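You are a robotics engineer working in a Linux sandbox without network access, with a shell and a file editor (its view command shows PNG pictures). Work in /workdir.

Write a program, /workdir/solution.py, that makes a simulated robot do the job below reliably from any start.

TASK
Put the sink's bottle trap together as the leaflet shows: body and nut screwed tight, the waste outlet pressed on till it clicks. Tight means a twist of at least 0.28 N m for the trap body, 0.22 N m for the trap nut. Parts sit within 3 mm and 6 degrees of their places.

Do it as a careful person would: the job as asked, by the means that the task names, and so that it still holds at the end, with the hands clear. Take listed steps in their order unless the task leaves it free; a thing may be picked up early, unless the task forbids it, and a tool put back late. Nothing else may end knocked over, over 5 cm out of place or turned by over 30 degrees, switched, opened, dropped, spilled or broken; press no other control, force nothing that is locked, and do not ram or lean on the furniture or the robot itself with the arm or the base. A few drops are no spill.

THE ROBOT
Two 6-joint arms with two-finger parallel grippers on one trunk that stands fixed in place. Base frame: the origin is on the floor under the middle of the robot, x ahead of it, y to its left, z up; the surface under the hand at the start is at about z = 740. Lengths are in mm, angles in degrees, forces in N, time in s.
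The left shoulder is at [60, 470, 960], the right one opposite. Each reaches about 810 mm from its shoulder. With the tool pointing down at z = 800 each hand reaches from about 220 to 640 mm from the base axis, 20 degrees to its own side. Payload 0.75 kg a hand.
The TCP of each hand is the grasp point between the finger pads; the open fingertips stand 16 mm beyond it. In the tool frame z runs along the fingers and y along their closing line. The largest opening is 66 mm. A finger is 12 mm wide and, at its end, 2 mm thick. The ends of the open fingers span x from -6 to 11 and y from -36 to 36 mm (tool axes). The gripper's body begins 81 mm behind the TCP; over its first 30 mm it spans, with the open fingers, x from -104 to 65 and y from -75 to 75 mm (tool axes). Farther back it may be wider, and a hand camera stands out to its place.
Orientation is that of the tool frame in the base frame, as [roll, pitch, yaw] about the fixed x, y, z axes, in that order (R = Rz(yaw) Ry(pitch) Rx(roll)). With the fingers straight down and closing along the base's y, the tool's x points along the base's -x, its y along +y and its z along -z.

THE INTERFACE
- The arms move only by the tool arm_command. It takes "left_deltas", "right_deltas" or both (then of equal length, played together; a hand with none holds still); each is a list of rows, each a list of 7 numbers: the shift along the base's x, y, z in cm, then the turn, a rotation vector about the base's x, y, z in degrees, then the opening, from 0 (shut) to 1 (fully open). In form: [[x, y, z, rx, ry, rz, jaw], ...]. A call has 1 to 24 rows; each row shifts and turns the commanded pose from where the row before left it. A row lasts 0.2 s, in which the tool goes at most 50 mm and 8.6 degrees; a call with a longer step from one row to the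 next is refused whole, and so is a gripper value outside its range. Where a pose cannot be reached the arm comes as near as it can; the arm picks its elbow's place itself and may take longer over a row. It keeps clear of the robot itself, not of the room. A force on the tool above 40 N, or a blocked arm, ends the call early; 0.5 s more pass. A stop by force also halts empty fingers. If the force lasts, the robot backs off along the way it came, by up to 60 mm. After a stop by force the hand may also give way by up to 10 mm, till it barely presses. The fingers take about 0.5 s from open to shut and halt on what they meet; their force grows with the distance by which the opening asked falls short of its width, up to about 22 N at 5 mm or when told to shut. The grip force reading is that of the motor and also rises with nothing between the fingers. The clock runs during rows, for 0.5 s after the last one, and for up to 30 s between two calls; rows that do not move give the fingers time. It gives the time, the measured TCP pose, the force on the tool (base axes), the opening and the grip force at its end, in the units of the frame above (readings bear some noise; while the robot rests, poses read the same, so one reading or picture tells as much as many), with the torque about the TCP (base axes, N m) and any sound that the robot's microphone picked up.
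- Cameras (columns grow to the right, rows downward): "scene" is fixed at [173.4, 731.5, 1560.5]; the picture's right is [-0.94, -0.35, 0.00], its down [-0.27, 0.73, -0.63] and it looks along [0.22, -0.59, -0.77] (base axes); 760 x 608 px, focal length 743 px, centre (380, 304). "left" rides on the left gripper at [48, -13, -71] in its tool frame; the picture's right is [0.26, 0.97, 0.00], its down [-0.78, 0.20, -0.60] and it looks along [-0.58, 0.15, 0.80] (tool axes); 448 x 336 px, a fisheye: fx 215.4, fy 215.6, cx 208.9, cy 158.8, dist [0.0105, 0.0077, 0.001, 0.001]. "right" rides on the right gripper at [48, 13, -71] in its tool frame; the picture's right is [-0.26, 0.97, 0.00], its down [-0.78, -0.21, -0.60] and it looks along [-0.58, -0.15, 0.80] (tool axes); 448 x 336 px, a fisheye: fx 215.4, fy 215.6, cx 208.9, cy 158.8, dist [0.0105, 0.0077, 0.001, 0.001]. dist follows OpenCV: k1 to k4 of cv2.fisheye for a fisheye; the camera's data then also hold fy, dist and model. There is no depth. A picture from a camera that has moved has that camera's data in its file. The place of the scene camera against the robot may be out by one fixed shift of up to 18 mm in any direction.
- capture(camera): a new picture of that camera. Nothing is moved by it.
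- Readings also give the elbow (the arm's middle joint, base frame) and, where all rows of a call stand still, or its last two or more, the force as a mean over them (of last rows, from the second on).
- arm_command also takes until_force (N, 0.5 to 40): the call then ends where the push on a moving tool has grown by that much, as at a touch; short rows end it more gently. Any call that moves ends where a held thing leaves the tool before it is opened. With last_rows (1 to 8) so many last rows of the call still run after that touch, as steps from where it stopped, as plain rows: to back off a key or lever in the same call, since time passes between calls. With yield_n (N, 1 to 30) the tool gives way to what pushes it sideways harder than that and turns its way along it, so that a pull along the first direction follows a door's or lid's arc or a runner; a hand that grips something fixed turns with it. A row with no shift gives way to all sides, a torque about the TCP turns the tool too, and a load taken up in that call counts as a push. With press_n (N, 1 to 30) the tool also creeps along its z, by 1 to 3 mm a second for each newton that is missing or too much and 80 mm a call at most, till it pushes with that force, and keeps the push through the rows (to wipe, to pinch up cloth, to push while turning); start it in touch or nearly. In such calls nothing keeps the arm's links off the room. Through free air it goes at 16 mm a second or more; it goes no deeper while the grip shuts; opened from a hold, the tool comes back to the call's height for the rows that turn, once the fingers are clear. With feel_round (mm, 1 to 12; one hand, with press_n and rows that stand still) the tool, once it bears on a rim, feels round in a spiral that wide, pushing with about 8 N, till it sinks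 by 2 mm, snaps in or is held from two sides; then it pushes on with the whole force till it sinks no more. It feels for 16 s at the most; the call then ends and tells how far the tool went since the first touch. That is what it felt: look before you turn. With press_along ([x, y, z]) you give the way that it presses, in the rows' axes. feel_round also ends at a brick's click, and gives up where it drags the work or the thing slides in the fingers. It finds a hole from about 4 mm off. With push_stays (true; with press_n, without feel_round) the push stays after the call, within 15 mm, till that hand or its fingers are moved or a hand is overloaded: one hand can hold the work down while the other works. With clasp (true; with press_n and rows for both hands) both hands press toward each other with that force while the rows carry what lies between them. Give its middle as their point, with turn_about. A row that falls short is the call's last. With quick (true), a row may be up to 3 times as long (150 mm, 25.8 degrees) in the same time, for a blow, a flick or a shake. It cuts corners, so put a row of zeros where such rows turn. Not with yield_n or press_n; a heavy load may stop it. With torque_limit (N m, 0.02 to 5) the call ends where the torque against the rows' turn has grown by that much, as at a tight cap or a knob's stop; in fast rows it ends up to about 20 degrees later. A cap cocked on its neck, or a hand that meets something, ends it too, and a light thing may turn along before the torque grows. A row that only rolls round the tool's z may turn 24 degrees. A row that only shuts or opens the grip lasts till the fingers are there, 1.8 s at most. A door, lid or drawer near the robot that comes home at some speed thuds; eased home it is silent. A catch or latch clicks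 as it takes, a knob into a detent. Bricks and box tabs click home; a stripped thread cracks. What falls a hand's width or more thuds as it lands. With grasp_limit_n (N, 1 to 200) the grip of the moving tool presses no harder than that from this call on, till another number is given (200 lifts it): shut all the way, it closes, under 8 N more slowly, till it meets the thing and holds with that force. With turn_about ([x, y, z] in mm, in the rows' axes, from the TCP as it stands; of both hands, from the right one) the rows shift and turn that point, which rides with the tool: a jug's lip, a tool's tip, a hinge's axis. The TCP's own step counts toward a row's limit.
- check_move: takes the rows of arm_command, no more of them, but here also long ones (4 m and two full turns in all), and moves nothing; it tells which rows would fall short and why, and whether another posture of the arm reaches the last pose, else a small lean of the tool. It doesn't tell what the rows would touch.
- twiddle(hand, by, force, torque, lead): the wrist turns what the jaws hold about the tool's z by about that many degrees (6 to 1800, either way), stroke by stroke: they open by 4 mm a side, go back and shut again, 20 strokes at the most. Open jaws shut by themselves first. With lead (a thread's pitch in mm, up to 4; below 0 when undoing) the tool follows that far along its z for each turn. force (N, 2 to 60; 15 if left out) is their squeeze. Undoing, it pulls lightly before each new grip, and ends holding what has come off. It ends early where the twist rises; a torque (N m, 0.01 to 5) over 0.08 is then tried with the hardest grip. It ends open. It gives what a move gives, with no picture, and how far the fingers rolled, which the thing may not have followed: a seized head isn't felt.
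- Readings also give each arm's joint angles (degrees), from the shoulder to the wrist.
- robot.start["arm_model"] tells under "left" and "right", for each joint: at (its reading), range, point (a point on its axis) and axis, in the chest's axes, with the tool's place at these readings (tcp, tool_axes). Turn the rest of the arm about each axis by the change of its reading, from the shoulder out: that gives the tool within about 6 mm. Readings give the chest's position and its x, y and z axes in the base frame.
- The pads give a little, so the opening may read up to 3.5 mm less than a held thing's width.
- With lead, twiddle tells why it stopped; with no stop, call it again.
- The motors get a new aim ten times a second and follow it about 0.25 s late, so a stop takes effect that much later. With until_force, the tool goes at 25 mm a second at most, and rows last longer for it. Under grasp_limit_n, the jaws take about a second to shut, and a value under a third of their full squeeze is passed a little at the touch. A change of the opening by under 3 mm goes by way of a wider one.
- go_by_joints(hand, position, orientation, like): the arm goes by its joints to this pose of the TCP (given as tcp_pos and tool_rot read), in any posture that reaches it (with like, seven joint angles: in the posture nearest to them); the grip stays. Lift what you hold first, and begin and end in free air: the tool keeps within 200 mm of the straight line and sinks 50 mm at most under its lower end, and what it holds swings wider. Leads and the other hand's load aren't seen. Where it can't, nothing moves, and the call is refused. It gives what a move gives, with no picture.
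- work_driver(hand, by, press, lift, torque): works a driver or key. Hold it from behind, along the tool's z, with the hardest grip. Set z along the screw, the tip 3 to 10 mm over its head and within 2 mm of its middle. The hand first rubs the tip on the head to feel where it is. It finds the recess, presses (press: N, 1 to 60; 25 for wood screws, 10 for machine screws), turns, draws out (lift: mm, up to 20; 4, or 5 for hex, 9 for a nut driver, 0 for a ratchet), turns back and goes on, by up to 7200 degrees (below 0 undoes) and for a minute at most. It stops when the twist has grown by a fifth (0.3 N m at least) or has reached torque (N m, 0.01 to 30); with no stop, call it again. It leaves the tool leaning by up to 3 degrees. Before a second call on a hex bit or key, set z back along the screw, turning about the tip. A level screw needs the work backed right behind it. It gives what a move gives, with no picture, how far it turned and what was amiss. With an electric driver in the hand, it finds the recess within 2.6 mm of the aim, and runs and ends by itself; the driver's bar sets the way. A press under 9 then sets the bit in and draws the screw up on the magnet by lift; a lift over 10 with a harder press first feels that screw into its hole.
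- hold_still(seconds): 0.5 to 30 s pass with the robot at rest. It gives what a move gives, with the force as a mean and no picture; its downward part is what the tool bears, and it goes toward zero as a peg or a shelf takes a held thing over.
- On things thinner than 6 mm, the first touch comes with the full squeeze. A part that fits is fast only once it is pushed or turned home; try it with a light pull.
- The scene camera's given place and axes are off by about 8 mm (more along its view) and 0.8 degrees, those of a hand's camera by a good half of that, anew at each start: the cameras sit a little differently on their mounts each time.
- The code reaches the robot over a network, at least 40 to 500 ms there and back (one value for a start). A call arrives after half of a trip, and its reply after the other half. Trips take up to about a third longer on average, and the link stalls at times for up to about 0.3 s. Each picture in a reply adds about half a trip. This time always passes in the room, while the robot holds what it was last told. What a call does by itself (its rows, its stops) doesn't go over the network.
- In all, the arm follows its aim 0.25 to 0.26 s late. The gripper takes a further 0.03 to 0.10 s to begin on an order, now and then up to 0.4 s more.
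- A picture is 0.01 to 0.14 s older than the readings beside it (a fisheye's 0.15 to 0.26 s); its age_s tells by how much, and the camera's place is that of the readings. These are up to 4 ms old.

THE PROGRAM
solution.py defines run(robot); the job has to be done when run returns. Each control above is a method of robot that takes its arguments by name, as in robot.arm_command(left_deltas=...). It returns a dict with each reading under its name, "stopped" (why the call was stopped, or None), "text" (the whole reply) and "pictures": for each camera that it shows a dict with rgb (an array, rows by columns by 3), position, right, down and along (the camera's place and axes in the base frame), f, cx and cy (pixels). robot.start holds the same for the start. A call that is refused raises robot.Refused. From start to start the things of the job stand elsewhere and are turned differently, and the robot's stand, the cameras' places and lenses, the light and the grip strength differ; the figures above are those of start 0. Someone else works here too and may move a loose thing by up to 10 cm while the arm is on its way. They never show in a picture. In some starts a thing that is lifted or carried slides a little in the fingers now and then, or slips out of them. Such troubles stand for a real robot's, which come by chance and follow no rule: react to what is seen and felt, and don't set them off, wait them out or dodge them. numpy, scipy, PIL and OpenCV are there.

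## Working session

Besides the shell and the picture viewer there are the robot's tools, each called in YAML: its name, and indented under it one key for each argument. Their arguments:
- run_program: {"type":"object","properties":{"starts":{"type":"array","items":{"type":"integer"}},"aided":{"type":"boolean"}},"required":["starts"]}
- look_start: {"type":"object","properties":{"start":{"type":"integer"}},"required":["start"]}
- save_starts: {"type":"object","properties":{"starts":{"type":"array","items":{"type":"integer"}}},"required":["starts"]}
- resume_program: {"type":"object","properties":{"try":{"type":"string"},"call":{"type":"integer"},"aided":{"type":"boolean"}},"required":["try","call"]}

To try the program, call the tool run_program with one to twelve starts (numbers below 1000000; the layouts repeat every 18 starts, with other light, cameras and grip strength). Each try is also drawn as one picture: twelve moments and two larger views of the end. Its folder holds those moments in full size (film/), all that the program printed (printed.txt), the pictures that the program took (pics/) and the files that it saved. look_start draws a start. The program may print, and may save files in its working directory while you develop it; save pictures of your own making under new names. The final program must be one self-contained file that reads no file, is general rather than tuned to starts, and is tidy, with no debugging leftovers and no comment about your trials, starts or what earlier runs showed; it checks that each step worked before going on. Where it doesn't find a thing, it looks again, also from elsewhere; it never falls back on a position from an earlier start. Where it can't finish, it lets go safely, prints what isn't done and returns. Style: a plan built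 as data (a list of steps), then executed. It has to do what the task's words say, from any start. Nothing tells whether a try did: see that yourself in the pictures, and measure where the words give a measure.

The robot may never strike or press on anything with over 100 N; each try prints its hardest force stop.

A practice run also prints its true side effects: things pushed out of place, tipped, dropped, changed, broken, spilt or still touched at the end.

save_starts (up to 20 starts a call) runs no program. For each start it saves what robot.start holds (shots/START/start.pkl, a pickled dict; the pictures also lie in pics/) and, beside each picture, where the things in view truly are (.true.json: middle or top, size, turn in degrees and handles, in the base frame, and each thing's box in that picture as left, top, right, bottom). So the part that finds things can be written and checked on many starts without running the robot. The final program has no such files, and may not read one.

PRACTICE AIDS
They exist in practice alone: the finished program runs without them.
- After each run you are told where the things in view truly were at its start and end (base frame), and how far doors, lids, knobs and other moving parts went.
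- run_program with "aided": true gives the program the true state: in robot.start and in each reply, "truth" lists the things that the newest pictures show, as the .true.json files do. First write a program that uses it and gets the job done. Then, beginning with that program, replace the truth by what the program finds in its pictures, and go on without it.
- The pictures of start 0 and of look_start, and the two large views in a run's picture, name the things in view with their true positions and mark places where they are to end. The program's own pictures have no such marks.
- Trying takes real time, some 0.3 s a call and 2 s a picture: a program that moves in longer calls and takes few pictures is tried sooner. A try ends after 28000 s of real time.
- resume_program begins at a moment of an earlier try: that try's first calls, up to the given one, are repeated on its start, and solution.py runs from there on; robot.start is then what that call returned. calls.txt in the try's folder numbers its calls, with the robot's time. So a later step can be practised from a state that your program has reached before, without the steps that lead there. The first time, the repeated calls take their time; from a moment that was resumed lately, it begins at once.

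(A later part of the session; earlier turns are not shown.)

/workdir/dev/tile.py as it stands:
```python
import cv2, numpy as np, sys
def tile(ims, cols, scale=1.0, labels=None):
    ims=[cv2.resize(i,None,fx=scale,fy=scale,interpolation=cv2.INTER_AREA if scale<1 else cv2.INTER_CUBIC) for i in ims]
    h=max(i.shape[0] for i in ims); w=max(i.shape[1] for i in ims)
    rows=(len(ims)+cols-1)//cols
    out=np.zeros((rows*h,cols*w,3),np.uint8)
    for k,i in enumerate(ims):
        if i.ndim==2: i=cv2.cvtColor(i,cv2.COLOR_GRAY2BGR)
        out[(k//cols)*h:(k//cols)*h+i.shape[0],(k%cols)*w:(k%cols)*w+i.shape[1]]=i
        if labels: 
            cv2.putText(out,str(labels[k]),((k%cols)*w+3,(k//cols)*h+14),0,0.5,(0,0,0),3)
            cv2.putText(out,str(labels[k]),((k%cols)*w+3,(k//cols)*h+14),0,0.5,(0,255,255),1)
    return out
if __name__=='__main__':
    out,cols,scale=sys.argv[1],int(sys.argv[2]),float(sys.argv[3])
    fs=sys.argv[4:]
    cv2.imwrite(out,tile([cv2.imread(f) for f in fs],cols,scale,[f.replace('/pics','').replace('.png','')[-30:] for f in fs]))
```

```bash
cd /workdir && cat > solution.py <<'E'
import time, pickle, os
import numpy as np
from scipy.spatial.transform import Rotation as Rot

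def run(robot):
    print(os.getcwd(), os.listdir('.'))
    s=robot.start
    print(s.get('truth'))
    def show(tag,r,t):
        print(tag,'dt %.2f'%(time.time()-t),r['time_s'],r['left_tcp_pos'],r['left_tool_rot'],r['left_force'],r['left_moment'],r['left_joint angles'],r['stopped'])
    t=time.time(); r=robot.arm_command(left_deltas=[[0,0,0,0,0,0,1]]); show('zero',r,t)
    print(r['text']); print(list(r.keys()), type(r['pictures']), list(r['pictures'].keys()))
    for k in range(2):
        t=time.time(); r=robot.arm_command(left_deltas=[[0,0,0,0,0,0,1]]); show('zero',r,t)
    for ax in range(3):
        for sg in (1,-1):
            for k in range(7):
                row=[0,0,0,0,0,0,1]; row[ax]=0.15*sg
                t=time.time(); r=robot.arm_command(left_deltas=[row]); show(f'{ax} {sg}',r,t)
    t=time.time(); r=robot.capture(camera='left'); print(time.time()-t, r['text'], r.keys())
    print(robot.check_move(left_deltas=[[30,0,-20,0,0,0,1]]))
E
```

```text
(no output)
```

run_program:
  starts: [0]
  aided: true

```text
start 0: the program ran to its end; ended at 53 s after 47 calls; force stops 0; side effects: none; picture: runs/003_start0/film.png
truly, at the start (base frame, mm): trap cup middle [391.0, 164.0, 773.0], turned -10.0 degrees; black trap seal middle [328.0, 378.0, 754.0], turned -81.0 degrees; inlet pipe middle [531.0, 203.0, 790.0], turned 147.0 degrees; red washer middle [274.0, 160.0, 744.0], turned -125.0 degrees; waste sieve middle [518.0, 131.0, 758.0], turned 79.0 degrees; trap body middle [450.0, 327.0, 786.0], turned 83.0 degrees; trap nut middle [331.0, -172.0, 752.0], turned 65.0 degrees; waste outlet middle [322.0, 17.0, 765.0], turned -52.0 degrees; blue tray middle [408.0, -25.0, 746.0], turned -90.0 degrees; blue tray middle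 [397.0, 353.0, 746.0], turned -81.0 degrees; bottle trap leaflet middle [678.0, 355.0, 873.0], turned -88.0 degrees
truly, at the end (base frame, mm): trap cup middle [391.0, 164.0, 773.0], turned -10.0 degrees; black trap seal middle [328.0, 378.0, 754.0], turned -81.0 degrees; inlet pipe middle [531.0, 203.0, 790.0], turned 147.0 degrees; red washer middle [274.0, 160.0, 744.0], turned -125.0 degrees; waste sieve middle [518.0, 131.0, 758.0], turned 79.0 degrees; trap body middle [450.0, 327.0, 786.0], turned 83.0 degrees; trap nut middle [331.0, -172.0, 752.0], turned 65.0 degrees; waste outlet middle [322.0, 17.0, 765.0], turned -52.0 degrees; blue tray middle [408.0, -25.0, 746.0], turned -90.0 degrees; blue tray middle [397.0, 353.0, 746.0], turned -81.0 degrees; bottle trap leaflet middle [678.0, 355.0, 873.0], turned -88.0 degrees
 30.8] None
2 -1 dt 0.72 50.2 [363.5, 286.9, 1005.8] [179.8, -0.6, 179.9] [1.3, -0.2, 1.4] [-0.01, 0.04, -0.03] [31.0, 0.4, 0.0, 99.9, 0.1, 80.4, 30.8] None
2 -1 dt 0.72 51.4 [363.9, 286.7, 1004.9] [179.8, -0.5, 179.9] [1.6, -0.7, 2.0] [0.03, 0.05, -0.02] [31.1, 0.4, 0.0, 100.1, 0.1, 80.0, 30.8] None
1.7814278602600098 taken dict_keys(['stopped', 'text', 'taken', 'truth', 'pictures'])
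{'stopped': None, 'text': 'left hand would fall short: row 1 (row 1: joint 2 at its end (1 is at the shoulder); short by 36.0 mm and 0.0 degrees; no clear posture reaches the last pose from here; it does with the tool turned by [0.0, -30.0, 0.0] degrees about the base axes)', 'left hand would fall short': 'row 1 (row 1: joint 2 at its end (1 is at the shoulder); short by 36.0 mm and 0.0 degrees; no clear posture reaches the last pose from here; it does with the tool turned by [0.0, -30.0, 0.0] degrees about the base axes)', 'truth': [{'name': 'trap cup', 'centre': [391.0, 164.0, 773.0], 'size': [58.0, 58.0, 66.0], 'yaw': -10.0, 'tilt': 0, 'foot_top_z': [740.0, 806.0]}, {'name': 'black trap seal', 'centre': [328.0, 378.0, 754.0], 'size': [58.0, 58.0, 4.0], 'yaw': -81.0, 'tilt': 0, 'foot_top_z': [752.0, 756.0]}, {'name': 'inlet pipe', 'centre': [531.0, 203.0, 790.0], 'size': [31.0, 31.0, 100.0], 'yaw': 147.0, 'tilt': 0, 'foot_top_z': [740.0, 840.0]}, {'name': 'red washer', 'centre': [274.0, 160.0, 744.0], 'size': [39.0, 39.0, 9.0], 'yaw': -125.0, 'tilt': 0, 'foot_top_z': [740.0, 749.0]}, {'name': 'waste sieve', 'centre': [518.0, 131.0, 758.0], 'size': [44.0, 44.0, 37.0], 'yaw': 79.0, 'tilt': 0, 'foot_top_z': [740.0, 777.0]}, {'name': 'trap body', 'centre': [450.0, 327.0, 786.0], 'size': [87.0, 58.0, 84.0], 'yaw': 83.0, 'tilt': 0, 'foot_top_z': [744.0, 828.0]}, {'name': 'trap nut', 'centre': [331.0, -172.0, 752.0], 'size': [48.0, 48.0, 24.0], 'yaw': 65.0, 'tilt': 0, 'foot_top_z': [740.0, 764.0]}, {'name': 'waste outlet', 'centre': [322.0, 17.0, 765.0], 'size': [59.0, 59.0, 42.0], 'yaw': -52.0, 'tilt': 0, 'foot_top_z': [744.0, 786.0]}, {'name': 'blue tray', 'centre': [408.0, -25.0, 746.0], 'size': [170.0, 250.0, 13.0], 'yaw': -90.0, 'tilt': 0, 'foot_top_z': [740.0, 753.0]},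 {'name': 'blue tray', 'centre': [397.0, 353.0, 746.0], 'size': [190.0, 250.0, 13.0], 'yaw': -81.0, 'tilt': 0, 'foot_top_z': [740.0, 753.0]}, {'name': 'bottle trap leaflet', 'centre': [678.0, 355.0, 873.0], 'size': [420.0, 193.0, 265.0], 'yaw': -88.0, 'tilt': 0, 'foot_top_z': [740.0, 1005.0]}], 'pictures': {}}
```

```bash
cd /workdir && ls runs/003_start0 runs/003_start0/*/ | head -40; cut -c1-420 runs/003_start0/printed.txt | head -75; head -5 runs/003_start0/calls.txt
```

```text
runs/003_start0:
calls.txt
film
film.png
pics
printed.txt
solution.py

runs/003_start0/film/:
00_0s.png
01_6s.png
02_11s.png
03_17s.png
04_23s.png
05_28s.png
06_28s.png
07_34s.png
08_40s.png
09_46s.png
10_51s.png
11_53s.png

runs/003_start0/pics/:
000_left.json
000_left.png
000_right.json
000_right.png
000_scene.json
000_scene.png
055_left.json
055_left.png
/workdir/runs/003_start0 ['.link', 'solution.py', 'printed.txt', 'pics']
[{'name': 'trap cup', 'centre': [391.0, 164.0, 773.0], 'size': [58.0, 58.0, 66.0], 'yaw': -10.0, 'tilt': 0, 'foot_top_z': [740.0, 806.0]}, {'name': 'black trap seal', 'centre': [328.0, 378.0, 754.0], 'size': [58.0, 58.0, 4.0], 'yaw': -81.0, 'tilt': 0, 'foot_top_z': [752.0, 756.0]}, {'name': 'inlet pipe', 'centre': [531.0, 203.0, 790.0], 'size': [31.0, 31.0, 100.0], 'yaw': 147.0, 'tilt': 0, 'foot_top_z': [740.0, 840.0
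zero dt 1.10 0.9 [362.0, 285.8, 1000.9] [179.5, -1.2, 179.9] [0.1, -0.2, -0.4] [0.03, 0.03, 0.04] [31.3, 0.8, 0.0, 100.5, 0.2, 80.0, 31.1] None
time_s: 0.9
left_tcp_pos: [362.0, 285.8, 1000.9]
left_tool_rot: [179.5, -1.2, 179.9]
left_force: [0.1, -0.2, -0.4]
left_mean force: [-0.32, 0.09, 0.11]
left_moment: [0.03, 0.03, 0.04]
left_gripper_width: 66.1
left_gripper_force: 0.1
left_joint angles: [31.3, 0.8, 0.0, 100.5, 0.2, 80.0, 31.1]
left_elbow: [113.8, 434.9, 1256.3]
right_tcp_pos: [337.9, -95.5, 971.1]
right_tool_rot: [-179.2, -1.0, -179.7]
right_force: [-1.0, -0.7, -0.6]
right_mean force: [-0.7, -0.58, -0.41]
right_moment: [0.0, -0.01, -0.07]
right_gripper_width: 66.1
right_gripper_force: 0.2
right_joint angles: [53.3, 23.3, 0.0, 74.5, 0.3, 83.4, 52.9]
right_elbow: [162.1, -330.5, 1212.0]
left joints allow a turn about the tool's z of: [200.0, -140.0]
chest position: [-0.0, 0.2, 960.0]
chest axes: [[1.0, 0.0, 0.0], [0.0, 1.0, 0.0], [0.0, 0.0, 1.0]]
['stopped', 'text', 'time_s', 'left_tcp_pos', 'left_tool_rot', 'left_force', 'left_mean force', 'left_moment', 'left_gripper_width', 'left_gripper_force', 'left_joint angles', 'left_elbow', 'right_tcp_pos', 'right_tool_rot', 'right_force', 'right_mean force', 'right_moment', 'right_gripper_width', 'right_gripper_force', 'right_joint angles', 'right_elbow', "left joints allow a turn about the tool's z of", 'chest posi
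zero dt 1.12 2.1 [362.0, 285.8, 1000.9] [179.5, -1.2, 179.9] [-0.1, -0.6, -0.1] [0.02, 0.0, 0.0] [31.2, 0.8, 0.0, 100.5, 0.2, 80.0, 31.1] None
zero dt 1.08 3.2 [362.0, 285.9, 1000.8] [179.5, -1.2, 179.9] [0.0, -0.1, 0.8] [0.03, 0.01, 0.05] [31.2, 0.8, 0.0, 100.5, 0.2, 80.0, 31.1] None
0 1 dt 1.23 4.4 [362.0, 285.9, 1000.9] [179.5, -1.2, 179.9] [-1.4, 2.0, -0.3] [0.03, -0.01, 0.02] [31.2, 0.8, 0.0, 100.5, 0.2, 80.0, 31.1] None
0 1 dt 1.17 5.6 [362.4, 286.4, 1000.0] [179.5, -1.3, 179.9] [-3.0, 1.4, -1.0] [0.0, -0.05, 0.07] [31.1, 1.0, 0.0, 100.4, 0.2, 80.0, 30.9] None
0 1 dt 2.05 6.8 [362.8, 286.3, 999.8] [179.4, -1.3, 179.9] [-4.7, 1.8, -1.8] [0.0, 0.05, 0.06] [31.1, 1.0, 0.0, 100.4, 0.2, 80.0, 30.9] None
0 1 dt 1.15 7.9 [365.3, 285.3, 999.7] [179.5, -1.2, 179.9] [-4.2, 1.6, -1.4] [-0.02, 0.0, 0.04] [31.1, 1.5, 0.0, 99.9, 0.2, 80.0, 30.9] None
0 1 dt 1.17 9.1 [365.6, 286.0, 999.4] [179.5, -1.3, 179.9] [-4.0, 1.3, -2.3] [-0.04, 0.04, 0.09] [30.9, 1.5, 0.0, 99.8, 0.2, 80.1, 30.7] None
0 1 dt 1.17 10.2 [366.8, 285.6, 999.6] [179.5, -1.2, 179.9] [-4.6, 0.9, -0.7] [-0.02, -0.03, 0.08] [30.9, 1.7, 0.0, 99.6, 0.2, 80.1, 30.7] None
0 1 dt 1.16 11.4 [368.4, 285.0, 999.7] [179.5, -1.2, 179.9] [-3.6, 1.3, -1.7] [-0.04, -0.05, 0.07] [30.8, 2.0, 0.0, 99.2, 0.2, 80.1, 30.6] None
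0 -1 dt 1.93 12.5 [369.1, 285.5, 1000.5] [179.5, -1.1, 179.9] [-1.4, 0.1, 0.2] [-0.06, 0.02, 0.03] [30.7, 2.0, 0.0, 99.1, 0.2, 80.2, 30.5] None
0 -1 dt 1.10 13.6 [369.2, 285.6, 1000.5] [179.5, -1.1, 179.9] [-0.1, -0.3, -0.2] [-0.04, 0.07, 0.01] [30.7, 2.0, 0.0, 99.1, 0.2, 80.2, 30.5] None
0 -1 dt 1.00 14.8 [369.2, 285.6, 1000.4] [179.5, -1.1, 179.9] [3.1, -2.9, 1.2] [0.0, 0.05, -0.01] [30.7, 2.0, 0.0, 99.1, 0.2, 80.2, 30.5] None
0 -1 dt 0.81 15.9 [368.7, 285.9, 999.8] [179.5, -1.2, 179.9] [3.5, -1.6, 1.1] [-0.02, 0.03, -0.08] [30.7, 2.0, 0.0, 99.3, 0.2, 80.1, 30.5] None
0 -1 dt 0.94 17.1 [367.8, 286.4, 999.2] [179.4, -1.3, 179.9] [4.6, -1.8, 0.3] [0.0, 0.02, -0.06] [30.7, 1.8, 0.0, 99.5, 0.2, 80.1, 30.5] None
0 -1 dt 1.55 18.2 [367.0, 286.4, 998.7] [179.4, -1.3, 179.9] [3.5, -1.9, 0.2] [0.01, 0.04, -0.08] [30.8, 1.8, 0.0, 99.7, 0.2, 80.0, 30.6] None
0 -1 dt 0.85 19.4 [365.7, 287.1, 999.2] [179.4, -1.3, 179.9] [5.5, -2.5, 1.4] [-0.04, 0.02, -0.06] [30.8, 1.5, 0.0, 100.0, 0.2, 80.0, 30.6] None
1 1 dt 0.69 20.5 [364.8, 287.1, 999.5] [179.4, -1.2, 179.9] [3.9, -2.0, 1.2] [0.01, 0.01, -0.07] [30.9, 1.3, 0.0, 100.2, 0.2, 80.0, 30.7] None
1 1 dt 0.93 21.6 [364.1, 287.4, 999.1] [179.4, -1.3, 179.9] [3.7, -2.6, 0.7] [0.0, 0.06, -0.01] [30.9, 1.2, 0.0, 100.3, 0.2, 80.0, 30.7] None
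1 1 dt 0.95 22.8 [363.2, 288.0, 999.1] [179.4, -1.3, 179.9] [3.9, -1.9, 0.5] [0.02, -0.01, 0.08] [30.9, 1.0, 0.0, 100.6, 0.2, 79.9, 30.7] None
1 1 dt 1.56 23.9 [362.6, 289.4, 999.0] [179.4, -1.3, 179.9] [4.1, -2.6, 0.6] [0.01, 0.04, 0.08] [30.7, 0.8, 0.0, 100.8, 0.2, 79.8, 30.5] None
1 1 dt 0.79 25.0 [363.1, 290.3, 998.9] [179.4, -1.3, 179.9] [4.0, -1.8, 0.5] [-0.05, 0.0, 0.05] [30.6, 0.8, 0.0, 100.9, 0.2, 79.8, 30.3] None
1 1 dt 0.99 26.2 [363.1, 292.4, 998.8] [179.4, -1.3, 179.9] [2.7, -2.2, 0.8] [-0.01, 0.04, 0.08] [30.3, 0.6, 0.0, 101.1, 0.2, 79.8, 30.0] None
1 1 dt 1.11 27.3 [363.6, 294.6, 998.4] [179.4, -1.3, 179.9] [4.1, -3.3, 1.2] [0.0, 0.02, 0.09] [29.9, 0.5, 0.0, 101.3, 0.2, 79.7, 29.7] None
1 -1 dt 0.90 28.5 [363.5, 294.8, 998.5] [179.4, -1.3, 179.9] [2.4, -1.5, 0.1] [-0.03, -0.01, 0.02] [29.9, 0.4, 0.0, 101.4, 0.2, 79.7, 29.7] None
1 -1 dt 1.75 29.6 [363.4, 294.8, 998.5] [179.4, -1.3, 179.9] [1.0, -0.1, -0.6] [0.02, 0.01, -0.01] [29.9, 0.4, 0.0, 101.4, 0.2, 79.7, 29.7] None
1 -1 dt 1.07 30.7 [363.2, 294.9, 998.6] [179.4, -1.4, 179.9] [0.2, -0.5, -1.4] [-0.06, -0.03, -0.06] [29.9, 0.4, 0.0, 101.4, 0.2, 79.7, 29.7] None
1 -1 dt 1.07 31.9 [361.8, 293.0, 998.9] [179.4, -1.4, 179.9] [-0.7, 0.9, -1.2] [0.01, -0.01, -0.05] [30.3, 0.4, 0.0, 101.4, 0.2, 79.8, 30.1] None
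1 -1 dt 1.06 33.0 [361.2, 292.4, 999.0] [179.3, -1.4, 179.9] [-2.7, 2.8, -2.1] [-0.05, -0.03, -0.04] [30.4, 0.4, 0.0, 101.3, 0.2, 79.9, 30.2] None
1 -1 dt 1.04 34.2 [361.0, 291.7, 999.2] [179.3, -1.4, 179.9] [-1.8, 1.7, -1.6] [-0.05, -0.04, -0.1] [30.6, 0.4, 0.0, 101.3, 0.2, 79.9, 30.4] None
1 -1 dt 1.57 35.3 [360.2, 290.1, 999.6] [179.3, -1.3, 179.9] [-1.8, 3.1, -1.1] [0.01, 0.02, -0.05] [30.9, 0.4, 0.0, 101.2, 0.2, 79.9, 30.7] None
2 1 dt 1.13 36.5 [360.8, 289.5, 1000.7] [179.4, -1.2, 179.9] [-3.4, 1.8, -2.2] [-0.06, 0.01, -0.07] [30.9, 0.4, 0.0, 101.0, 0.2, 80.0, 30.7] None
2 1 dt 1.27 37.8 [361.6, 289.0, 1002.6] [179.5, -1.2, 179.9] [-3.5, 2.2, -1.3] [-0.03, -0.03, -0.09] [30.9, 0.4, 0.0, 100.6, 0.2, 80.3, 30.7] None
2 1 dt 1.05 38.9 [361.3, 288.5, 1003.7] [179.4, -1.2, 179.9] [-3.4, 1.9, -1.6] [-0.02, -0.03, -0.04] [31.0, 0.4, 0.0, 100.4, 0.2, 80.6, 30.8] None
2 1 dt 0.99 40.0 [360.8, 288.7, 1004.0] [179.3, -1.4, 179.9] [-3.1, 1.8, -1.8] [-0.02, -0.02, -0.05] [31.0, 0.4, 0.0, 100.3, 0.2, 80.8, 30.8] None
2 1 dt 1.49 41.1 [360.7, 288.9, 1005.6] [179.3, -1.4, 179.9] [-2.6, 2.7, -1.6] [0.0, -0.02, 0.0] [31.0, 0.4, 0.0, 100.0, 0.2, 81.3, 30.8] None
2 1 dt 0.76 42.3 [360.9, 288.7, 1007.1] [179.2, -1.5, 179.9] [-2.9, 1.6, -2.4] [0.01, -0.01, -0.04] [31.0, 0.4, 0.0, 99.7, 0.1, 81.6, 30.8] None
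2 1 dt 0.77 43.4 [361.0, 288.5, 1008.5] [179.2, -1.5, 179.9] [-1.9, 1.5, -2.6] [0.01, -0.02, -0.03] [31.0, 0.4, 0.0, 99.4, 0.1, 81.8, 30.8] None
2 -1 dt 0.73 44.6 [361.5, 288.2, 1008.7] [179.3, -1.4, 179.9] [-0.5, 1.7, -0.7] [0.01, 0.02, -0.01] [31.0, 0.4, 0.0, 99.4, 0.1, 81.7, 30.8] None
2 -1 dt 0.70 45.7 [362.4, 287.4, 1008.7] [179.5, -1.1, 179.9] [-0.8, 0.6, -0.4] [0.04, 0.07, -0.03] [31.0, 0.4, 0.0, 99.4, 0.1, 81.4, 30.8] None
2 -1 dt 1.37 46.8 [363.2, 286.9, 1008.7] [179.6, -0.8, 179.9] [0.6, 0.2, 1.9] [0.01, 0.05, -0.03] [31.0, 0.4, 0.0, 99.4, 0.1, 81.1, 30.8] None
2 -1 dt 0.96 47.9 [364.1, 286.6, 1008.5] [179.8, -0.6, 179.9] [1.5, -1.0, 1.3] [0.03, 0.02, -0.03] [31.0, 0.4, 0.0, 99.5, 0.1, 80.8, 30.8] None
2 -1 dt 0.98 49.1 [364.2, 286.5, 1008.2] [179.8, -0.6, 179.9] [1.1, -0.9, 1.4] [0.04, 0.01, -0.06] [31.0, 0.4, 0.0, 99.5, 0.1, 80.7, 30.8] None
2 -1 dt 0.72 50.2 [363.5, 286.9, 1005.8] [179.8, -0.6, 179.9] [1.3, -0.2, 1.4] [-0.01, 0.04, -0.03] [31.0, 0.4, 0.0, 99.9, 0.1, 80.4, 30.8] None
2 -1 dt 0.72 51.4 [363.9, 286.7, 1004.9] [179.8, -0.5, 179.9] [1.6, -0.7, 2.0] [0.03, 0.05, -0.02] [31.1, 0.4, 0.0, 100.1, 0.1, 80.0, 30.8] None
1.7814278602600098 taken dict_keys(['stopped', 'text', 'taken', 'truth', 'pictures'])
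{'stopped': None, 'text': 'left hand would fall short: row 1 (row 1: joint 2 at its end (1 is at the shoulder); short by 36.0 mm and 0.0 degrees; no clear posture reaches the last pose from here; it does with the tool turned by [0.0, -30.0, 0.0] degrees about the base axes)', 'left hand would fall short': 'row 1 (row 1: joint 2 at its end (1 is at the shoulder); short by 36.0 mm and 0.0 degrees; no clear posture reac
1 0.9 s arm_command
2 2.1 s arm_command
3 3.2 s arm_command
4 4.4 s arm_command
5 5.6 s arm_command
```

```bash
cd /workdir
cat > dev/lib0.py <<'E'
import time, pickle, os
import numpy as np
from scipy.spatial.transform import Rotation as Rot
SH={'left':np.array([60.,470,960]),'right':np.array([60.,-470,960])}
def Rz(d): return Rot.from_euler('z',d,degrees=True).as_matrix()
def Ry(d): return Rot.from_euler('y',d,degrees=True).as_matrix()
DOWN=np.diag([-1.,1,-1])
def tool(az,tilt=0,roll=0): return Rz(az)@Ry(-tilt)@DOWN@Rz(roll)
def azim(h,p): return np.degrees(np.arctan2(p[1]-SH[h][1],p[0]-SH[h][0]))
def dist(h,p): return np.hypot(p[1]-SH[h][1],p[0]-SH[h][0])
class Bot:
    def __init__(s,robot):
        s.r=robot; s.last=dict(robot.start); s.log=[]
        s.cp={h:s.pos(h) for h in SH}; s.cR={h:s.rot(h) for h in SH}; s.jaw={h:1.0 for h in SH}
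        s.truth={t['name']:t for t in robot.start.get('truth',[])}
    def pos(s,h): return np.array(s.last[h+'_tcp_pos'],float)
    def rot(s,h): return Rot.from_euler('xyz',s.last[h+'_tool_rot'],degrees=True).as_matrix()
    def note(s,r):
        s.last.update(r)
        for t in r.get('truth',[]): s.truth[t['name']]=t
        return r
    def move(s,h,p=None,R=None,jaw=None,step=35,astep=8,**kw):
        p=s.cp[h] if p is None else np.array(p,float); R=s.cR[h] if R is None else R
        if jaw is not None: s.jaw[h]=jaw
        d=p-s.cp[h]; w=Rot.from_matrix(R@s.cR[h].T).as_rotvec(degrees=True)
        n=int(max(1,np.ceil(np.linalg.norm(d)/step),np.ceil(np.linalg.norm(w)/astep)))
        rows=[[*(d/n/10).tolist(),*(w/n).tolist(),s.jaw[h]]]*n
        for i in range(0,n,24):
            r=s.note(s.r.arm_command(**{h+'_deltas':rows[i:i+24]},**kw))
            if r['stopped']: print('STOP',r['stopped']); break
        s.cp[h]=p; s.cR[h]=R
        print(h,'t',r['time_s'],'cmd',p.round(1),'err',(s.pos(h)-p).round(1),Rot.from_matrix(s.rot(h)@R.T).as_rotvec(degrees=True).round(1),'F',r[h+'_force'],'q',r[h+'_joint angles'],'w',r[h+'_gripper_width'],r[h+'_gripper_force'],[ (k,v) for k,v in r.items() if not k.startswith(('left_','right_','chest','left joints','right joints')) and k not in ('text','truth','pictures','time_s','stopped')])
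        return r
    def snap(s,cam,tag=''):
        r=s.r.capture(camera=cam); s.note({k:v for k,v in r.items() if k=='truth'})
        pic=r['pictures'][cam]
        s.log.append(dict(cam=cam,tag=tag,pic=pic,read={k:v for k,v in s.last.items() if k not in('pictures','truth','text')},truth=dict(s.truth)))
        with open('log.pkl','ab') as f: pickle.dump(s.log[-1],f)
        return pic
E
cat > solution.py <<'E'
import sys; sys.path.insert(0,'/workdir/dev')
from lib0 import *
def run(robot):
    t0=time.time(); print('wall',t0)
    b=Bot(robot)
    park={'left':[300,430,1020],'right':[300,-430,1020]}
    for h in ('left','right'):
        o='right' if h=='left' else 'left'; sg=1 if h=='left' else -1
        b.move(o,park[o],tool(0))
        for (x,y,z,tl) in [(330,330,1050,-20),(330,60,1050,-20),(450,200,1050,-20),(400,150,1000,0)]:
            b.move(h,[x,y*sg,z],tool(0,tl)); b.move(h); b.snap(h,'survey')
        for n,t in list(b.truth.items()):
            if 'tray' in n or 'leaflet' in n: continue
            c=np.array(t['centre']); 
            if dist(h,c)>dist(o,c): continue
            top=t['foot_top_z'][1]; az=azim(h,c); tl=max(0,np.degrees(np.arcsin((dist(h,c)-570)/200))) if dist(h,c)>570 else 0
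            b.move(h,[c[0],c[1],930],tool(az,tl)); b.move(h); b.snap(h,n+' high')
            b.move(h,[c[0],c[1],top+32],tool(az,tl)); b.move(h); b.snap(h,n+' low')
            b.move(h,[c[0],c[1],930],tool(az,tl))
        b.move(h,b.cp[h]+[0,0,70])
    print('wall',time.time(),time.time()-t0)
E
```

```text
(no output)
```

run_program:
  starts: [0,4,9,14]
  aided: true

```text
start 0: the program ran to its end; ended at 114 s after 84 calls; force stops 0; side effects: none; picture: runs/004_start0/film.png
truly, at the start (base frame, mm): trap cup middle [391.0, 164.0, 773.0], turned -10.0 degrees; black trap seal middle [328.0, 378.0, 754.0], turned -81.0 degrees; inlet pipe middle [531.0, 203.0, 790.0], turned 147.0 degrees; red washer middle [274.0, 160.0, 744.0], turned -125.0 degrees; waste sieve middle [518.0, 131.0, 758.0], turned 79.0 degrees; trap body middle [450.0, 327.0, 786.0], turned 83.0 degrees; trap nut middle [331.0, -172.0, 752.0], turned 65.0 degrees; waste outlet middle [322.0, 17.0, 765.0], turned -52.0 degrees; blue tray middle [408.0, -25.0, 746.0], turned -90.0 degrees; blue tray middle [397.0, 353.0, 746.0], turned -81.0 degrees; bottle trap leaflet middle [678.0, 355.0, 873.0], turned -88.0 degrees
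truly, at the end (base frame, mm): trap cup middle [391.0, 164.0, 773.0], turned -10.0 degrees; black trap seal middle [328.0, 378.0, 754.0], turned -81.0 degrees; inlet pipe middle [531.0, 203.0, 790.0], turned 147.0 degrees; red washer middle [274.0, 160.0, 744.0], turned -125.0 degrees; waste sieve middle [518.0, 131.0, 758.0], turned 79.0 degrees; trap body middle [450.0, 327.0, 786.0], turned 83.0 degrees; trap nut middle [331.0, -172.0, 752.0], turned 65.0 degrees; waste outlet middle [322.0, 17.0, 765.0], turned -52.0 degrees; blue tray middle [408.0, -25.0, 746.0], turned -90.0 degrees; blue tray middle [397.0, 353.0, 746.0], turned -81.0 degrees; bottle trap leaflet middle [678.0, 355.0, 873.0], turned -88.0 degrees
5, 95.9, -0.4] w 66.1 0.0 []
left t 87.9 cmd [ 300.  430. 1020.] err [ 2.3 -2.7  2.2] [-0.5 -0.2  0.1] F [3.1, -1.4, 0.6] q [9.6, -21.1, 0.0, 118.6, 0.5, 82.2, 9.6] w 66.1 0.3 []
right t 89.6 cmd [ 330. -330. 1050.] err [ 0.6 -2.4  3.6] [ 0.8 -0.3 -0.2] F [-3.0, -0.8, -1.2] q [21.7, 0.9, 0.0, 92.4, 8.2, 104.6, 22.6] w 66.1 0.0 []
right t 90.7 cmd [ 330. -330. 1050.] err [ 1.3 -1.5  3.6] [ 0.8 -0.1 -0.2] F [-4.7, -2.2, -2.8] q [21.7, 1.2, 0.0, 92.1, 8.3, 104.9, 22.6] w 66.1 0.0 []
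right t 94.0 cmd [ 330.  -60. 1050.] err [ 3.5 -0.5  2.5] [ 0.2 -0.3 -0.4] F [-4.5, -5.8, -3.2] q [50.1, 44.2, 0.0, 24.9, 18.1, 122.3, 58.6] w 66.1 0.1 []
right t 95.2 cmd [ 330.  -60. 1050.] err [ 3.6 -0.4  2.5] [ 0.2 -0.3 -0.4] F [-4.9, -5.7, -2.5] q [50.1, 44.3, 0.0, 24.8, 18.1, 122.3, 58.6] w 66.1 0.0 []
right t 98.0 cmd [ 450. -200. 1050.] err [-5.5  9.3  1.8] [ 0.5 -0.  -0.8] F [-2.4, -1.6, -0.4] q [31.4, 43.1, 0.0, 27.3, 13.6, 125.8, 38.5] w 66.1 0.2 [('right hand out of reach, approached as far as the arm can', 'row 6 (row 6: joint 5 at its end (1 is at the shoulder); short by 11.0 mm and 0.0 degrees)')]
right t 99.1 cmd [ 450. -200. 1050.] err [-5.1  9.5  1.5] [ 0.6 -0.1 -0.8] F [1.2, 1.1, 1.4] q [31.4, 43.1, 0.0, 27.3, 13.5, 125.7, 38.4] w 66.1 0.1 []
right t 101.3 cmd [ 400. -150. 1000.] err [-5.3  9.1 -6.1] [0.3 0.8 0.6] F [4.1, 4.7, 0.0] q [44.2, 22.9, 0.0, 70.8, 0.8, 86.7, 43.5] w 66.1 0.0 []
right t 102.4 cmd [ 400. -150. 1000.] err [-4.7  8.3 -6.4] [0.1 0.5 0.4] F [3.3, 2.4, 0.3] q [44.2, 22.8, 0.0, 71.1, 0.5, 86.4, 43.7] w 66.1 0.1 []
right t 105.3 cmd [ 331. -172.  930.] err [-5.8  6.1 -2.8] [ 0.3  1.4 -0.7] F [3.2, 3.0, -0.1] q [48.3, 13.3, 0.0, 98.4, 1.3, 68.9, 0.8] w 66.1 0.1 []
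right t 106.5 cmd [ 331. -172.  930.] err [-6.   5.9 -3.1] [ 0.3  1.4 -0.5] F [3.1, 4.2, -0.7] q [48.3, 13.3, 0.0, 98.5, 1.3, 68.8, 0.6] w 66.1 0.0 []
right t 108.9 cmd [ 331. -172.  796.] err [-6.5  6.1  7. ] [ 1.2  0.6 -0.6] F [0.0, -0.1, 1.7] q [48.4, 25.1, 0.0, 107.7, 1.7, 46.8, 0.0] w 66.1 0.0 []
right t 110.1 cmd [ 331. -172.  796.] err [-6.5  6.2  6.2] [ 1.2  0.6 -0.5] F [0.8, 0.1, 1.2] q [48.4, 25.2, 0.0, 107.7, 1.8, 46.6, 0.0] w 66.1 0.1 []
right t 112.5 cmd [ 331. -172.  930.] err [-9.   5.1 -8.3] [ 0.1  1.8 -0.1] F [0.2, 0.5, -3.0] q [48.5, 13.5, 0.0, 99.3, 1.5, 68.4, 0.2] w 66.1 0.0 []
right t 113.9 cmd [ 331. -172. 1000.] err [-8.3  5.8 -8.5] [0.1 1.8 0.1] F [0.0, -0.1, -1.4] q [48.5, 9.9, 0.0, 90.4, 1.4, 80.9, 0.4] w 66.1 0.0 []
wall 1797946601.0144742 128.67390608787537

start 4: the program ran to its end; ended at 86 s after 84 calls; force stops 0; side effects: none; picture: runs/004_start4/film.png
truly, at the start (base frame, mm): trap cup middle [531.0, 24.0, 773.0], turned 31.0 degrees; black trap seal middle [288.0, 322.0, 754.0], turned -88.0 degrees; inlet pipe middle [513.0, -89.0, 794.0], turned -12.0 degrees; red washer middle [496.0, 129.0, 744.0], turned 94.0 degrees; waste sieve middle [441.0, 25.0, 758.0], turned 137.0 degrees; trap body middle [382.0, 312.0, 786.0], turned -115.0 degrees; trap nut middle [303.0, 95.0, 752.0], turned 19.0 degrees; waste outlet middle [562.0, -194.0, 761.0], turned 106.0 degrees; blue tray middle [354.0, 289.0, 746.0], turned -88.0 degrees; blue tray middle [409.0, -131.0, 746.0], turned -88.0 degrees; bottle trap leaflet middle [705.0, 216.0, 873.0], turned -87.0 degrees
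truly, at the end (base frame, mm): trap cup middle [531.0, 24.0, 773.0], turned 31.0 degrees; black trap seal middle [288.0, 322.0, 754.0], turned -88.0 degrees; inlet pipe middle [513.0, -89.0, 794.0], turned -12.0 degrees; red washer middle [496.0, 129.0, 744.0], turned 94.0 degrees; waste sieve middle [441.0, 25.0, 758.0], turned 137.0 degrees; trap body middle [382.0, 312.0, 786.0], turned -115.0 degrees; trap nut middle [303.0, 95.0, 752.0], turned 19.0 degrees; waste outlet middle [562.0, -194.0, 761.0], turned 106.0 degrees; blue tray middle [409.0, -131.0, 746.0], turned -88.0 degrees; blue tray middle [354.0, 289.0, 746.0], turned -88.0 degrees
.8, -6.4, -3.4] q [50.3, 44.0, 0.0, 25.5, 17.9, 122.0, 58.8] w 66.0 0.0 []
right t 68.4 cmd [ 450. -200. 1050.] err [-0.3  1.7 -0.4] [ 0.2  0.2 -0.9] F [-8.1, -3.3, -3.1] q [30.5, 43.3, 0.0, 27.4, 13.1, 126.0, 37.4] w 66.0 0.2 []
right t 69.2 cmd [ 450. -200. 1050.] err [ 0.2  1.9 -2.4] [ 0.4  0.2 -0.4] F [-6.1, -3.8, -3.2] q [30.5, 43.3, 0.0, 27.7, 13.1, 125.7, 36.8] w 66.0 0.1 []
right t 70.8 cmd [ 400. -150. 1000.] err [ 1.8  1.8 -7.1] [-0.3  1.2  0.4] F [5.6, 3.4, 0.0] q [43.0, 23.4, 0.0, 70.2, 0.7, 87.5, 42.5] w 66.0 0.2 []
right t 71.6 cmd [ 400. -150. 1000.] err [ 2.1  1.1 -7.4] [-0.4  1.   0.3] F [5.4, 4.4, 0.6] q [43.0, 23.3, 0.0, 70.4, 0.4, 87.3, 42.6] w 66.0 0.1 []
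right t 73.8 cmd [513. -89. 930.] err [-1.6  0.7 -3.7] [0.4 1.2 0. ] F [-4.3, -3.4, 0.0] q [39.8, 52.0, 0.0, 32.9, 1.2, 89.6, -0.2] w 66.0 0.0 []
right t 74.6 cmd [513. -89. 930.] err [-0.3  1.5 -3.8] [0.6 0.9 0.2] F [1.0, 0.5, 1.6] q [39.8, 52.0, 0.0, 32.9, 1.1, 89.2, -0.3] w 66.0 0.1 []
right t 75.9 cmd [513. -89. 876.] err [ -3.3  -1.3 -12.2] [0.1 1.6 0. ] F [4.9, 5.4, 0.0] q [39.8, 51.9, 0.0, 44.9, 1.1, 78.1, -0.5] w 66.0 0.0 []
right t 76.7 cmd [513. -89. 876.] err [ -3.6  -1.4 -12.8] [0.1 1.6 0. ] F [6.2, 5.7, 0.1] q [39.8, 51.9, 0.0, 45.1, 1.1, 78.0, -0.5] w 66.0 0.2 []
right t 78.1 cmd [513. -89. 930.] err [-1.9  0.3 -8.1] [0.2 1.5 0.3] F [-5.7, -4.5, -1.6] q [39.8, 51.9, 0.0, 33.8, 1.1, 89.0, -0.5] w 66.0 0.0 []
right t 79.5 cmd [ 562. -194.  930.] err [-2.8 -0.1 -8.9] [0.4 1.5 0.2] F [-4.9, -2.7, -1.9] q [28.6, 51.7, 0.0, 34.2, 1.1, 94.4, -0.4] w 66.0 0.0 []
right t 80.4 cmd [ 562. -194.  930.] err [-2.8  0.1 -8.1] [0.4 1.5 0.2] F [-5.8, -3.2, -1.0] q [28.6, 51.7, 0.0, 34.1, 1.1, 94.5, -0.4] w 66.0 0.1 []
right t 82.0 cmd [ 562. -194.  814.] err [-4.2 -1.3  2.1] [ 1.   0.5 -0.2] F [1.3, 0.5, 1.4] q [28.5, 53.1, 0.0, 51.7, 1.1, 74.4, -0.4] w 66.0 0.2 []
right t 82.9 cmd [ 562. -194.  814.] err [-4.1 -1.5  1.4] [ 1.   0.5 -0.2] F [-0.4, 0.8, 0.7] q [28.5, 53.2, 0.0, 51.8, 1.1, 74.2, -0.4] w 66.0 0.1 []
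right t 84.5 cmd [ 562. -194.  930.] err [ -3.9  -0.6 -16.9] [0.1 2.1 0.2] F [-0.3, -0.9, -1.0] q [28.6, 52.0, 0.0, 35.1, 1.1, 93.9, -0.4] w 66.0 0.0 []
right t 85.7 cmd [ 562. -194. 1000.] err [ -1.8   0.5 -36.1] [0.6 0.9 0.3] F [-3.1, -1.8, 0.3] q [28.6, 57.2, 0.0, 15.2, 1.1, 107.4, -0.3] w 66.0 0.1 [('right hand out of reach, approached as far as the arm can', 'row 2 (row 2: the arm is stretched; short by 34.0 mm and 0.0 degrees)')]
wall 1797946582.6227362 110.69476366043091

start 9: the program ran to its end; ended at 81 s after 84 calls; force stops 0; side effects: none; picture: runs/004_start9/film.png
truly, at the start (base frame, mm): trap cup middle [388.0, 147.0, 773.0], turned -169.0 degrees; black trap seal middle [341.0, 361.0, 754.0], turned -93.0 degrees; inlet pipe middle [612.0, -89.0, 790.0], turned -156.0 degrees; red washer middle [292.0, 211.0, 744.0], turned 61.0 degrees; waste sieve middle [423.0, -184.0, 758.0], turned -168.0 degrees; trap body middle [420.0, 255.0, 786.0], turned -20.0 degrees; trap nut middle [563.0, -208.0, 752.0], turned -85.0 degrees; waste outlet middle [579.0, 110.0, 761.0], turned -175.0 degrees; blue tray middle [458.0, -75.0, 746.0], turned -90.0 degrees; blue tray middle [404.0, 323.0, 746.0], turned -93.0 degrees
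truly, at the end (base frame, mm): trap cup middle [388.0, 147.0, 773.0], turned -169.0 degrees; black trap seal middle [341.0, 361.0, 754.0], turned -93.0 degrees; inlet pipe middle [612.0, -89.0, 790.0], turned -156.0 degrees; red washer middle [292.0, 211.0, 744.0], turned 61.0 degrees; waste sieve middle [423.0, -184.0, 758.0], turned -168.0 degrees; trap body middle [420.0, 255.0, 786.0], turned -20.0 degrees; trap nut middle [563.0, -208.0, 752.0], turned -85.0 degrees; waste outlet middle [530.0, 147.0, 761.0], turned -174.0 degrees; blue tray middle [458.0, -75.0, 746.0], turned -90.0 degrees; blue tray middle [404.0, 323.0, 746.0], turned -93.0 degrees
.6, -6.1, -2.0] q [34.4, 50.6, 0.0, 40.4, 1.1, 60.4, -0.8] w 66.0 0.0 []
right t 63.5 cmd [612. -89. 930.] err [-4.7 -1.  -6.4] [-0.2  1.6  0.6] F [-8.6, -5.1, -1.5] q [34.4, 50.8, 0.0, 40.2, 1.2, 60.3, -0.9] w 66.0 0.0 []
right t 64.7 cmd [612. -89. 872.] err [-3.  -0.2  0.6] [0.3 0.9 0.6] F [0.4, 1.2, 0.7] q [34.4, 52.2, 0.0, 47.5, 1.4, 50.7, -1.3] w 66.0 0.0 []
right t 65.5 cmd [612. -89. 872.] err [-2.9 -0.3 -0.6] [0.3 0.9 0.6] F [-0.5, 0.2, 1.6] q [34.4, 52.3, 0.0, 47.5, 1.4, 50.5, -1.3] w 66.0 0.1 []
right t 66.6 cmd [612. -89. 930.] err [ -4.2  -0.4 -20.4] [-0.6  2.2  0.9] F [-3.4, -2.8, -0.8] q [34.4, 52.1, 0.0, 40.0, 1.4, 59.8, -1.3] w 66.0 0.1 []
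right t 68.6 cmd [ 423. -184.  930.] err [ 0.8 -2.  -6.1] [0.2 1.4 0.1] F [4.8, 3.8, 0.3] q [37.6, 24.2, 0.0, 82.4, 1.0, 74.4, -1.1] w 66.0 0.0 []
right t 69.4 cmd [ 423. -184.  930.] err [-0.1 -2.6 -6.5] [-0.   1.5  0.1] F [5.9, 2.6, -0.4] q [37.6, 24.2, 0.0, 82.5, 0.9, 74.5, -1.0] w 66.0 0.1 []
right t 70.9 cmd [ 423. -184.  809.] err [-1.  -1.7  6.4] [ 0.7  0.6 -0.1] F [1.2, -0.6, 1.6] q [37.7, 32.3, 0.0, 91.3, 1.1, 56.4, -1.0] w 66.0 0.0 []
right t 71.7 cmd [ 423. -184.  809.] err [-1.  -1.7  5.9] [ 0.7  0.6 -0.1] F [1.0, 0.2, 1.9] q [37.7, 32.4, 0.0, 91.4, 1.1, 56.3, -1.0] w 66.0 0.0 []
right t 73.2 cmd [ 423. -184.  930.] err [ -4.2  -2.9 -12.1] [-0.4  2.3  0. ] F [0.6, -1.2, -2.2] q [37.8, 24.4, 0.0, 83.2, 1.1, 74.4, -0.9] w 66.0 0.1 []
right t 74.9 cmd [ 563. -208.  930.] err [-5.3 -1.1 -2.2] [0.4 1.4 0.6] F [-8.8, -3.8, -1.1] q [27.3, 49.3, 0.0, 37.4, 1.0, 94.5, -0.8] w 66.0 0.0 []
right t 75.7 cmd [ 563. -208.  930.] err [-4.  -0.7 -1.5] [0.4 1.4 0.6] F [-9.0, -3.8, -2.4] q [27.3, 49.8, 0.0, 36.3, 1.0, 94.9, -0.8] w 66.0 0.1 []
right t 77.2 cmd [ 563. -208.  796.] err [-4.  -1.1  4.2] [0.7 0.8 0.2] F [1.3, 1.1, 0.9] q [27.2, 54.0, 0.0, 53.2, 1.0, 73.3, -0.7] w 66.0 0.0 []
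right t 78.0 cmd [ 563. -208.  796.] err [-4.  -1.2  3.9] [0.7 0.7 0.2] F [0.4, 0.1, 1.2] q [27.3, 54.0, 0.0, 53.2, 1.0, 73.2, -0.7] w 66.0 0.1 []
right t 79.6 cmd [ 563. -208.  930.] err [ -4.9  -0.9 -15.3] [-0.1  2.4  0.5] F [-1.9, -1.7, -1.5] q [27.3, 50.8, 0.0, 37.2, 1.0, 94.3, -0.7] w 66.0 0.1 []
right t 80.6 cmd [ 563. -208. 1000.] err [ -4.2  -0.8 -29.2] [0.3 1.5 0.3] F [-4.8, -1.4, -0.9] q [27.3, 55.8, 0.0, 16.5, 1.0, 109.0, -0.3] w 66.0 0.0 [('right hand out of reach, approached as far as the arm can', 'row 2 (row 2: the arm is stretched; short by 24.0 mm and 0.0 degrees)')]
wall 1797946583.8277752 112.95075798034668

start 14: the program ran to its end; ended at 94 s after 84 calls; force stops 0; side effects: none; picture: runs/004_start14/film.png
truly, at the start (base frame, mm): trap cup middle [312.0, 80.0, 773.0], turned 30.0 degrees; black trap seal middle [293.0, 343.0, 754.0], turned -86.0 degrees; inlet pipe middle [446.0, 127.0, 790.0], turned 86.0 degrees; red washer middle [300.0, 161.0, 744.0], turned 88.0 degrees; waste sieve middle [455.0, -226.0, 758.0], turned 112.0 degrees; trap body middle [356.0, 252.0, 786.0], turned -173.0 degrees; trap nut middle [509.0, -31.0, 752.0], turned 143.0 degrees; waste outlet middle [349.0, -243.0, 761.0], turned -165.0 degrees; blue tray middle [317.0, -68.0, 746.0], turned -88.0 degrees; blue tray middle [361.0, 313.0, 746.0], turned -86.0 degrees
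truly, at the end (base frame, mm): trap cup middle [312.0, 80.0, 773.0], turned 30.0 degrees; black trap seal middle [293.0, 343.0, 754.0], turned -86.0 degrees; inlet pipe middle [446.0, 127.0, 790.0], turned 86.0 degrees; red washer middle [300.0, 161.0, 744.0], turned 88.0 degrees; waste sieve middle [455.0, -226.0, 758.0], turned 112.0 degrees; trap body middle [356.0, 252.0, 786.0], turned -173.0 degrees; trap nut middle [509.0, -31.0, 752.0], turned 143.0 degrees; waste outlet middle [349.0, -243.0, 761.0], turned -165.0 degrees; blue tray middle [361.0, 313.0, 746.0], turned -86.0 degrees; blue tray middle [317.0, -68.0, 746.0], turned -88.0 degrees; bottle trap leaflet middle [671.0, 260.0, 873.0], turned -102.0 degrees
 [5.6, 5.0, 0.6] q [43.2, 22.8, 0.0, 71.3, 0.2, 86.6, 43.0] w 66.1 0.0 []
right t 71.1 cmd [ 455. -226.  930.] err [-1.7  0.9  6. ] [ 1.   0.4 -0.5] F [0.4, 0.2, 1.5] q [31.5, 23.1, 0.0, 81.7, 1.0, 75.0, 0.0] w 66.1 0.1 []
right t 72.0 cmd [ 455. -226.  930.] err [-1.8  0.9  5.1] [ 0.9  0.4 -0.3] F [0.6, -0.5, 1.7] q [31.5, 23.2, 0.0, 81.7, 1.0, 75.0, -0.2] w 66.1 0.0 []
right t 74.0 cmd [ 455. -226.  809.] err [-2.4 -0.9  6.5] [ 0.8  0.4 -0.3] F [1.0, 0.6, 0.3] q [31.4, 32.5, 0.0, 91.1, 1.1, 56.3, -0.6] w 66.1 0.2 []
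right t 74.9 cmd [ 455. -226.  809.] err [-2.3 -0.9  5.9] [ 0.9  0.3 -0.3] F [0.4, 0.7, 1.9] q [31.4, 32.5, 0.0, 91.1, 1.1, 56.2, -0.6] w 66.1 0.1 []
right t 76.9 cmd [ 455. -226.  930.] err [ -5.   -0.7 -10.9] [-0.   2.1  0.2] F [-0.1, 0.2, -2.5] q [31.5, 24.7, 0.0, 82.5, 1.1, 74.6, -0.7] w 66.1 0.0 []
right t 78.8 cmd [509. -31. 930.] err [-2.9 -2.9 -5.2] [ 0.1  1.6 -0.2] F [-6.4, -6.4, -0.9] q [44.0, 50.6, 0.0, 37.0, 1.2, 76.7, -0.2] w 66.1 0.1 []
right t 79.8 cmd [509. -31. 930.] err [-2.4 -2.4 -4.7] [ 0.2  1.5 -0. ] F [-4.8, -5.0, -0.6] q [44.0, 50.8, 0.0, 36.5, 1.2, 76.8, -0.4] w 66.1 0.1 []
right t 81.8 cmd [509. -31. 796.] err [-0.6 -3.2  1.6] [0.6 0.8 0. ] F [0.6, 1.5, 1.2] q [43.8, 55.9, 0.0, 51.5, 1.3, 56.0, -1.0] w 66.1 0.0 []
right t 82.7 cmd [509. -31. 796.] err [-0.6 -3.   0.9] [0.6 0.8 0. ] F [0.6, 1.2, 1.6] q [43.9, 56.0, 0.0, 51.5, 1.3, 55.8, -1.0] w 66.1 0.0 []
right t 84.7 cmd [509. -31. 930.] err [ -3.   -2.8 -23.8] [-1.   2.3  0.5] F [0.3, -0.4, -2.3] q [44.0, 52.5, 0.0, 36.6, 1.2, 76.5, -1.0] w 66.1 0.0 []
right t 87.0 cmd [ 349. -243.  930.] err [-1.5  3.3 -0.1] [0.5 0.8 0. ] F [4.0, 3.3, 0.6] q [38.2, 6.9, 0.0, 107.0, 1.0, 66.5, -0.5] w 66.1 0.0 []
right t 88.0 cmd [ 349. -243.  930.] err [-2.5  2.4 -0.4] [0.5 0.9 0.1] F [3.4, 3.1, -0.2] q [38.2, 6.7, 0.0, 107.2, 0.9, 66.5, -0.5] w 66.1 0.0 []
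right t 89.9 cmd [ 349. -243.  814.] err [-2.   0.8  7.6] [1.  0.2 0.3] F [0.4, 0.6, 1.6] q [37.9, 17.6, 0.0, 115.9, 1.2, 46.1, -1.3] w 66.1 0.1 []
right t 90.9 cmd [ 349. -243.  814.] err [-1.9  0.6  6.1] [0.9 0.3 0.3] F [0.5, 1.3, 1.9] q [37.9, 17.9, 0.0, 115.9, 1.2, 45.9, -1.4] w 66.1 0.0 []
right t 92.8 cmd [ 349. -243.  930.] err [-5.7 -0.7 -5.6] [0.1 1.7 0.6] F [-0.7, 0.9, -2.8] q [38.1, 6.9, 0.0, 108.1, 1.1, 66.4, -1.2] w 66.1 0.0 []
right t 94.0 cmd [ 349. -243. 1000.] err [-4.2  0.4 -6.4] [0.1 1.7 0.6] F [-0.2, 0.0, -2.7] q [38.0, 3.2, 0.0, 98.9, 1.1, 79.2, -1.1] w 66.1 0.1 []
wall 1797946589.6302538 119.11454129219055
```

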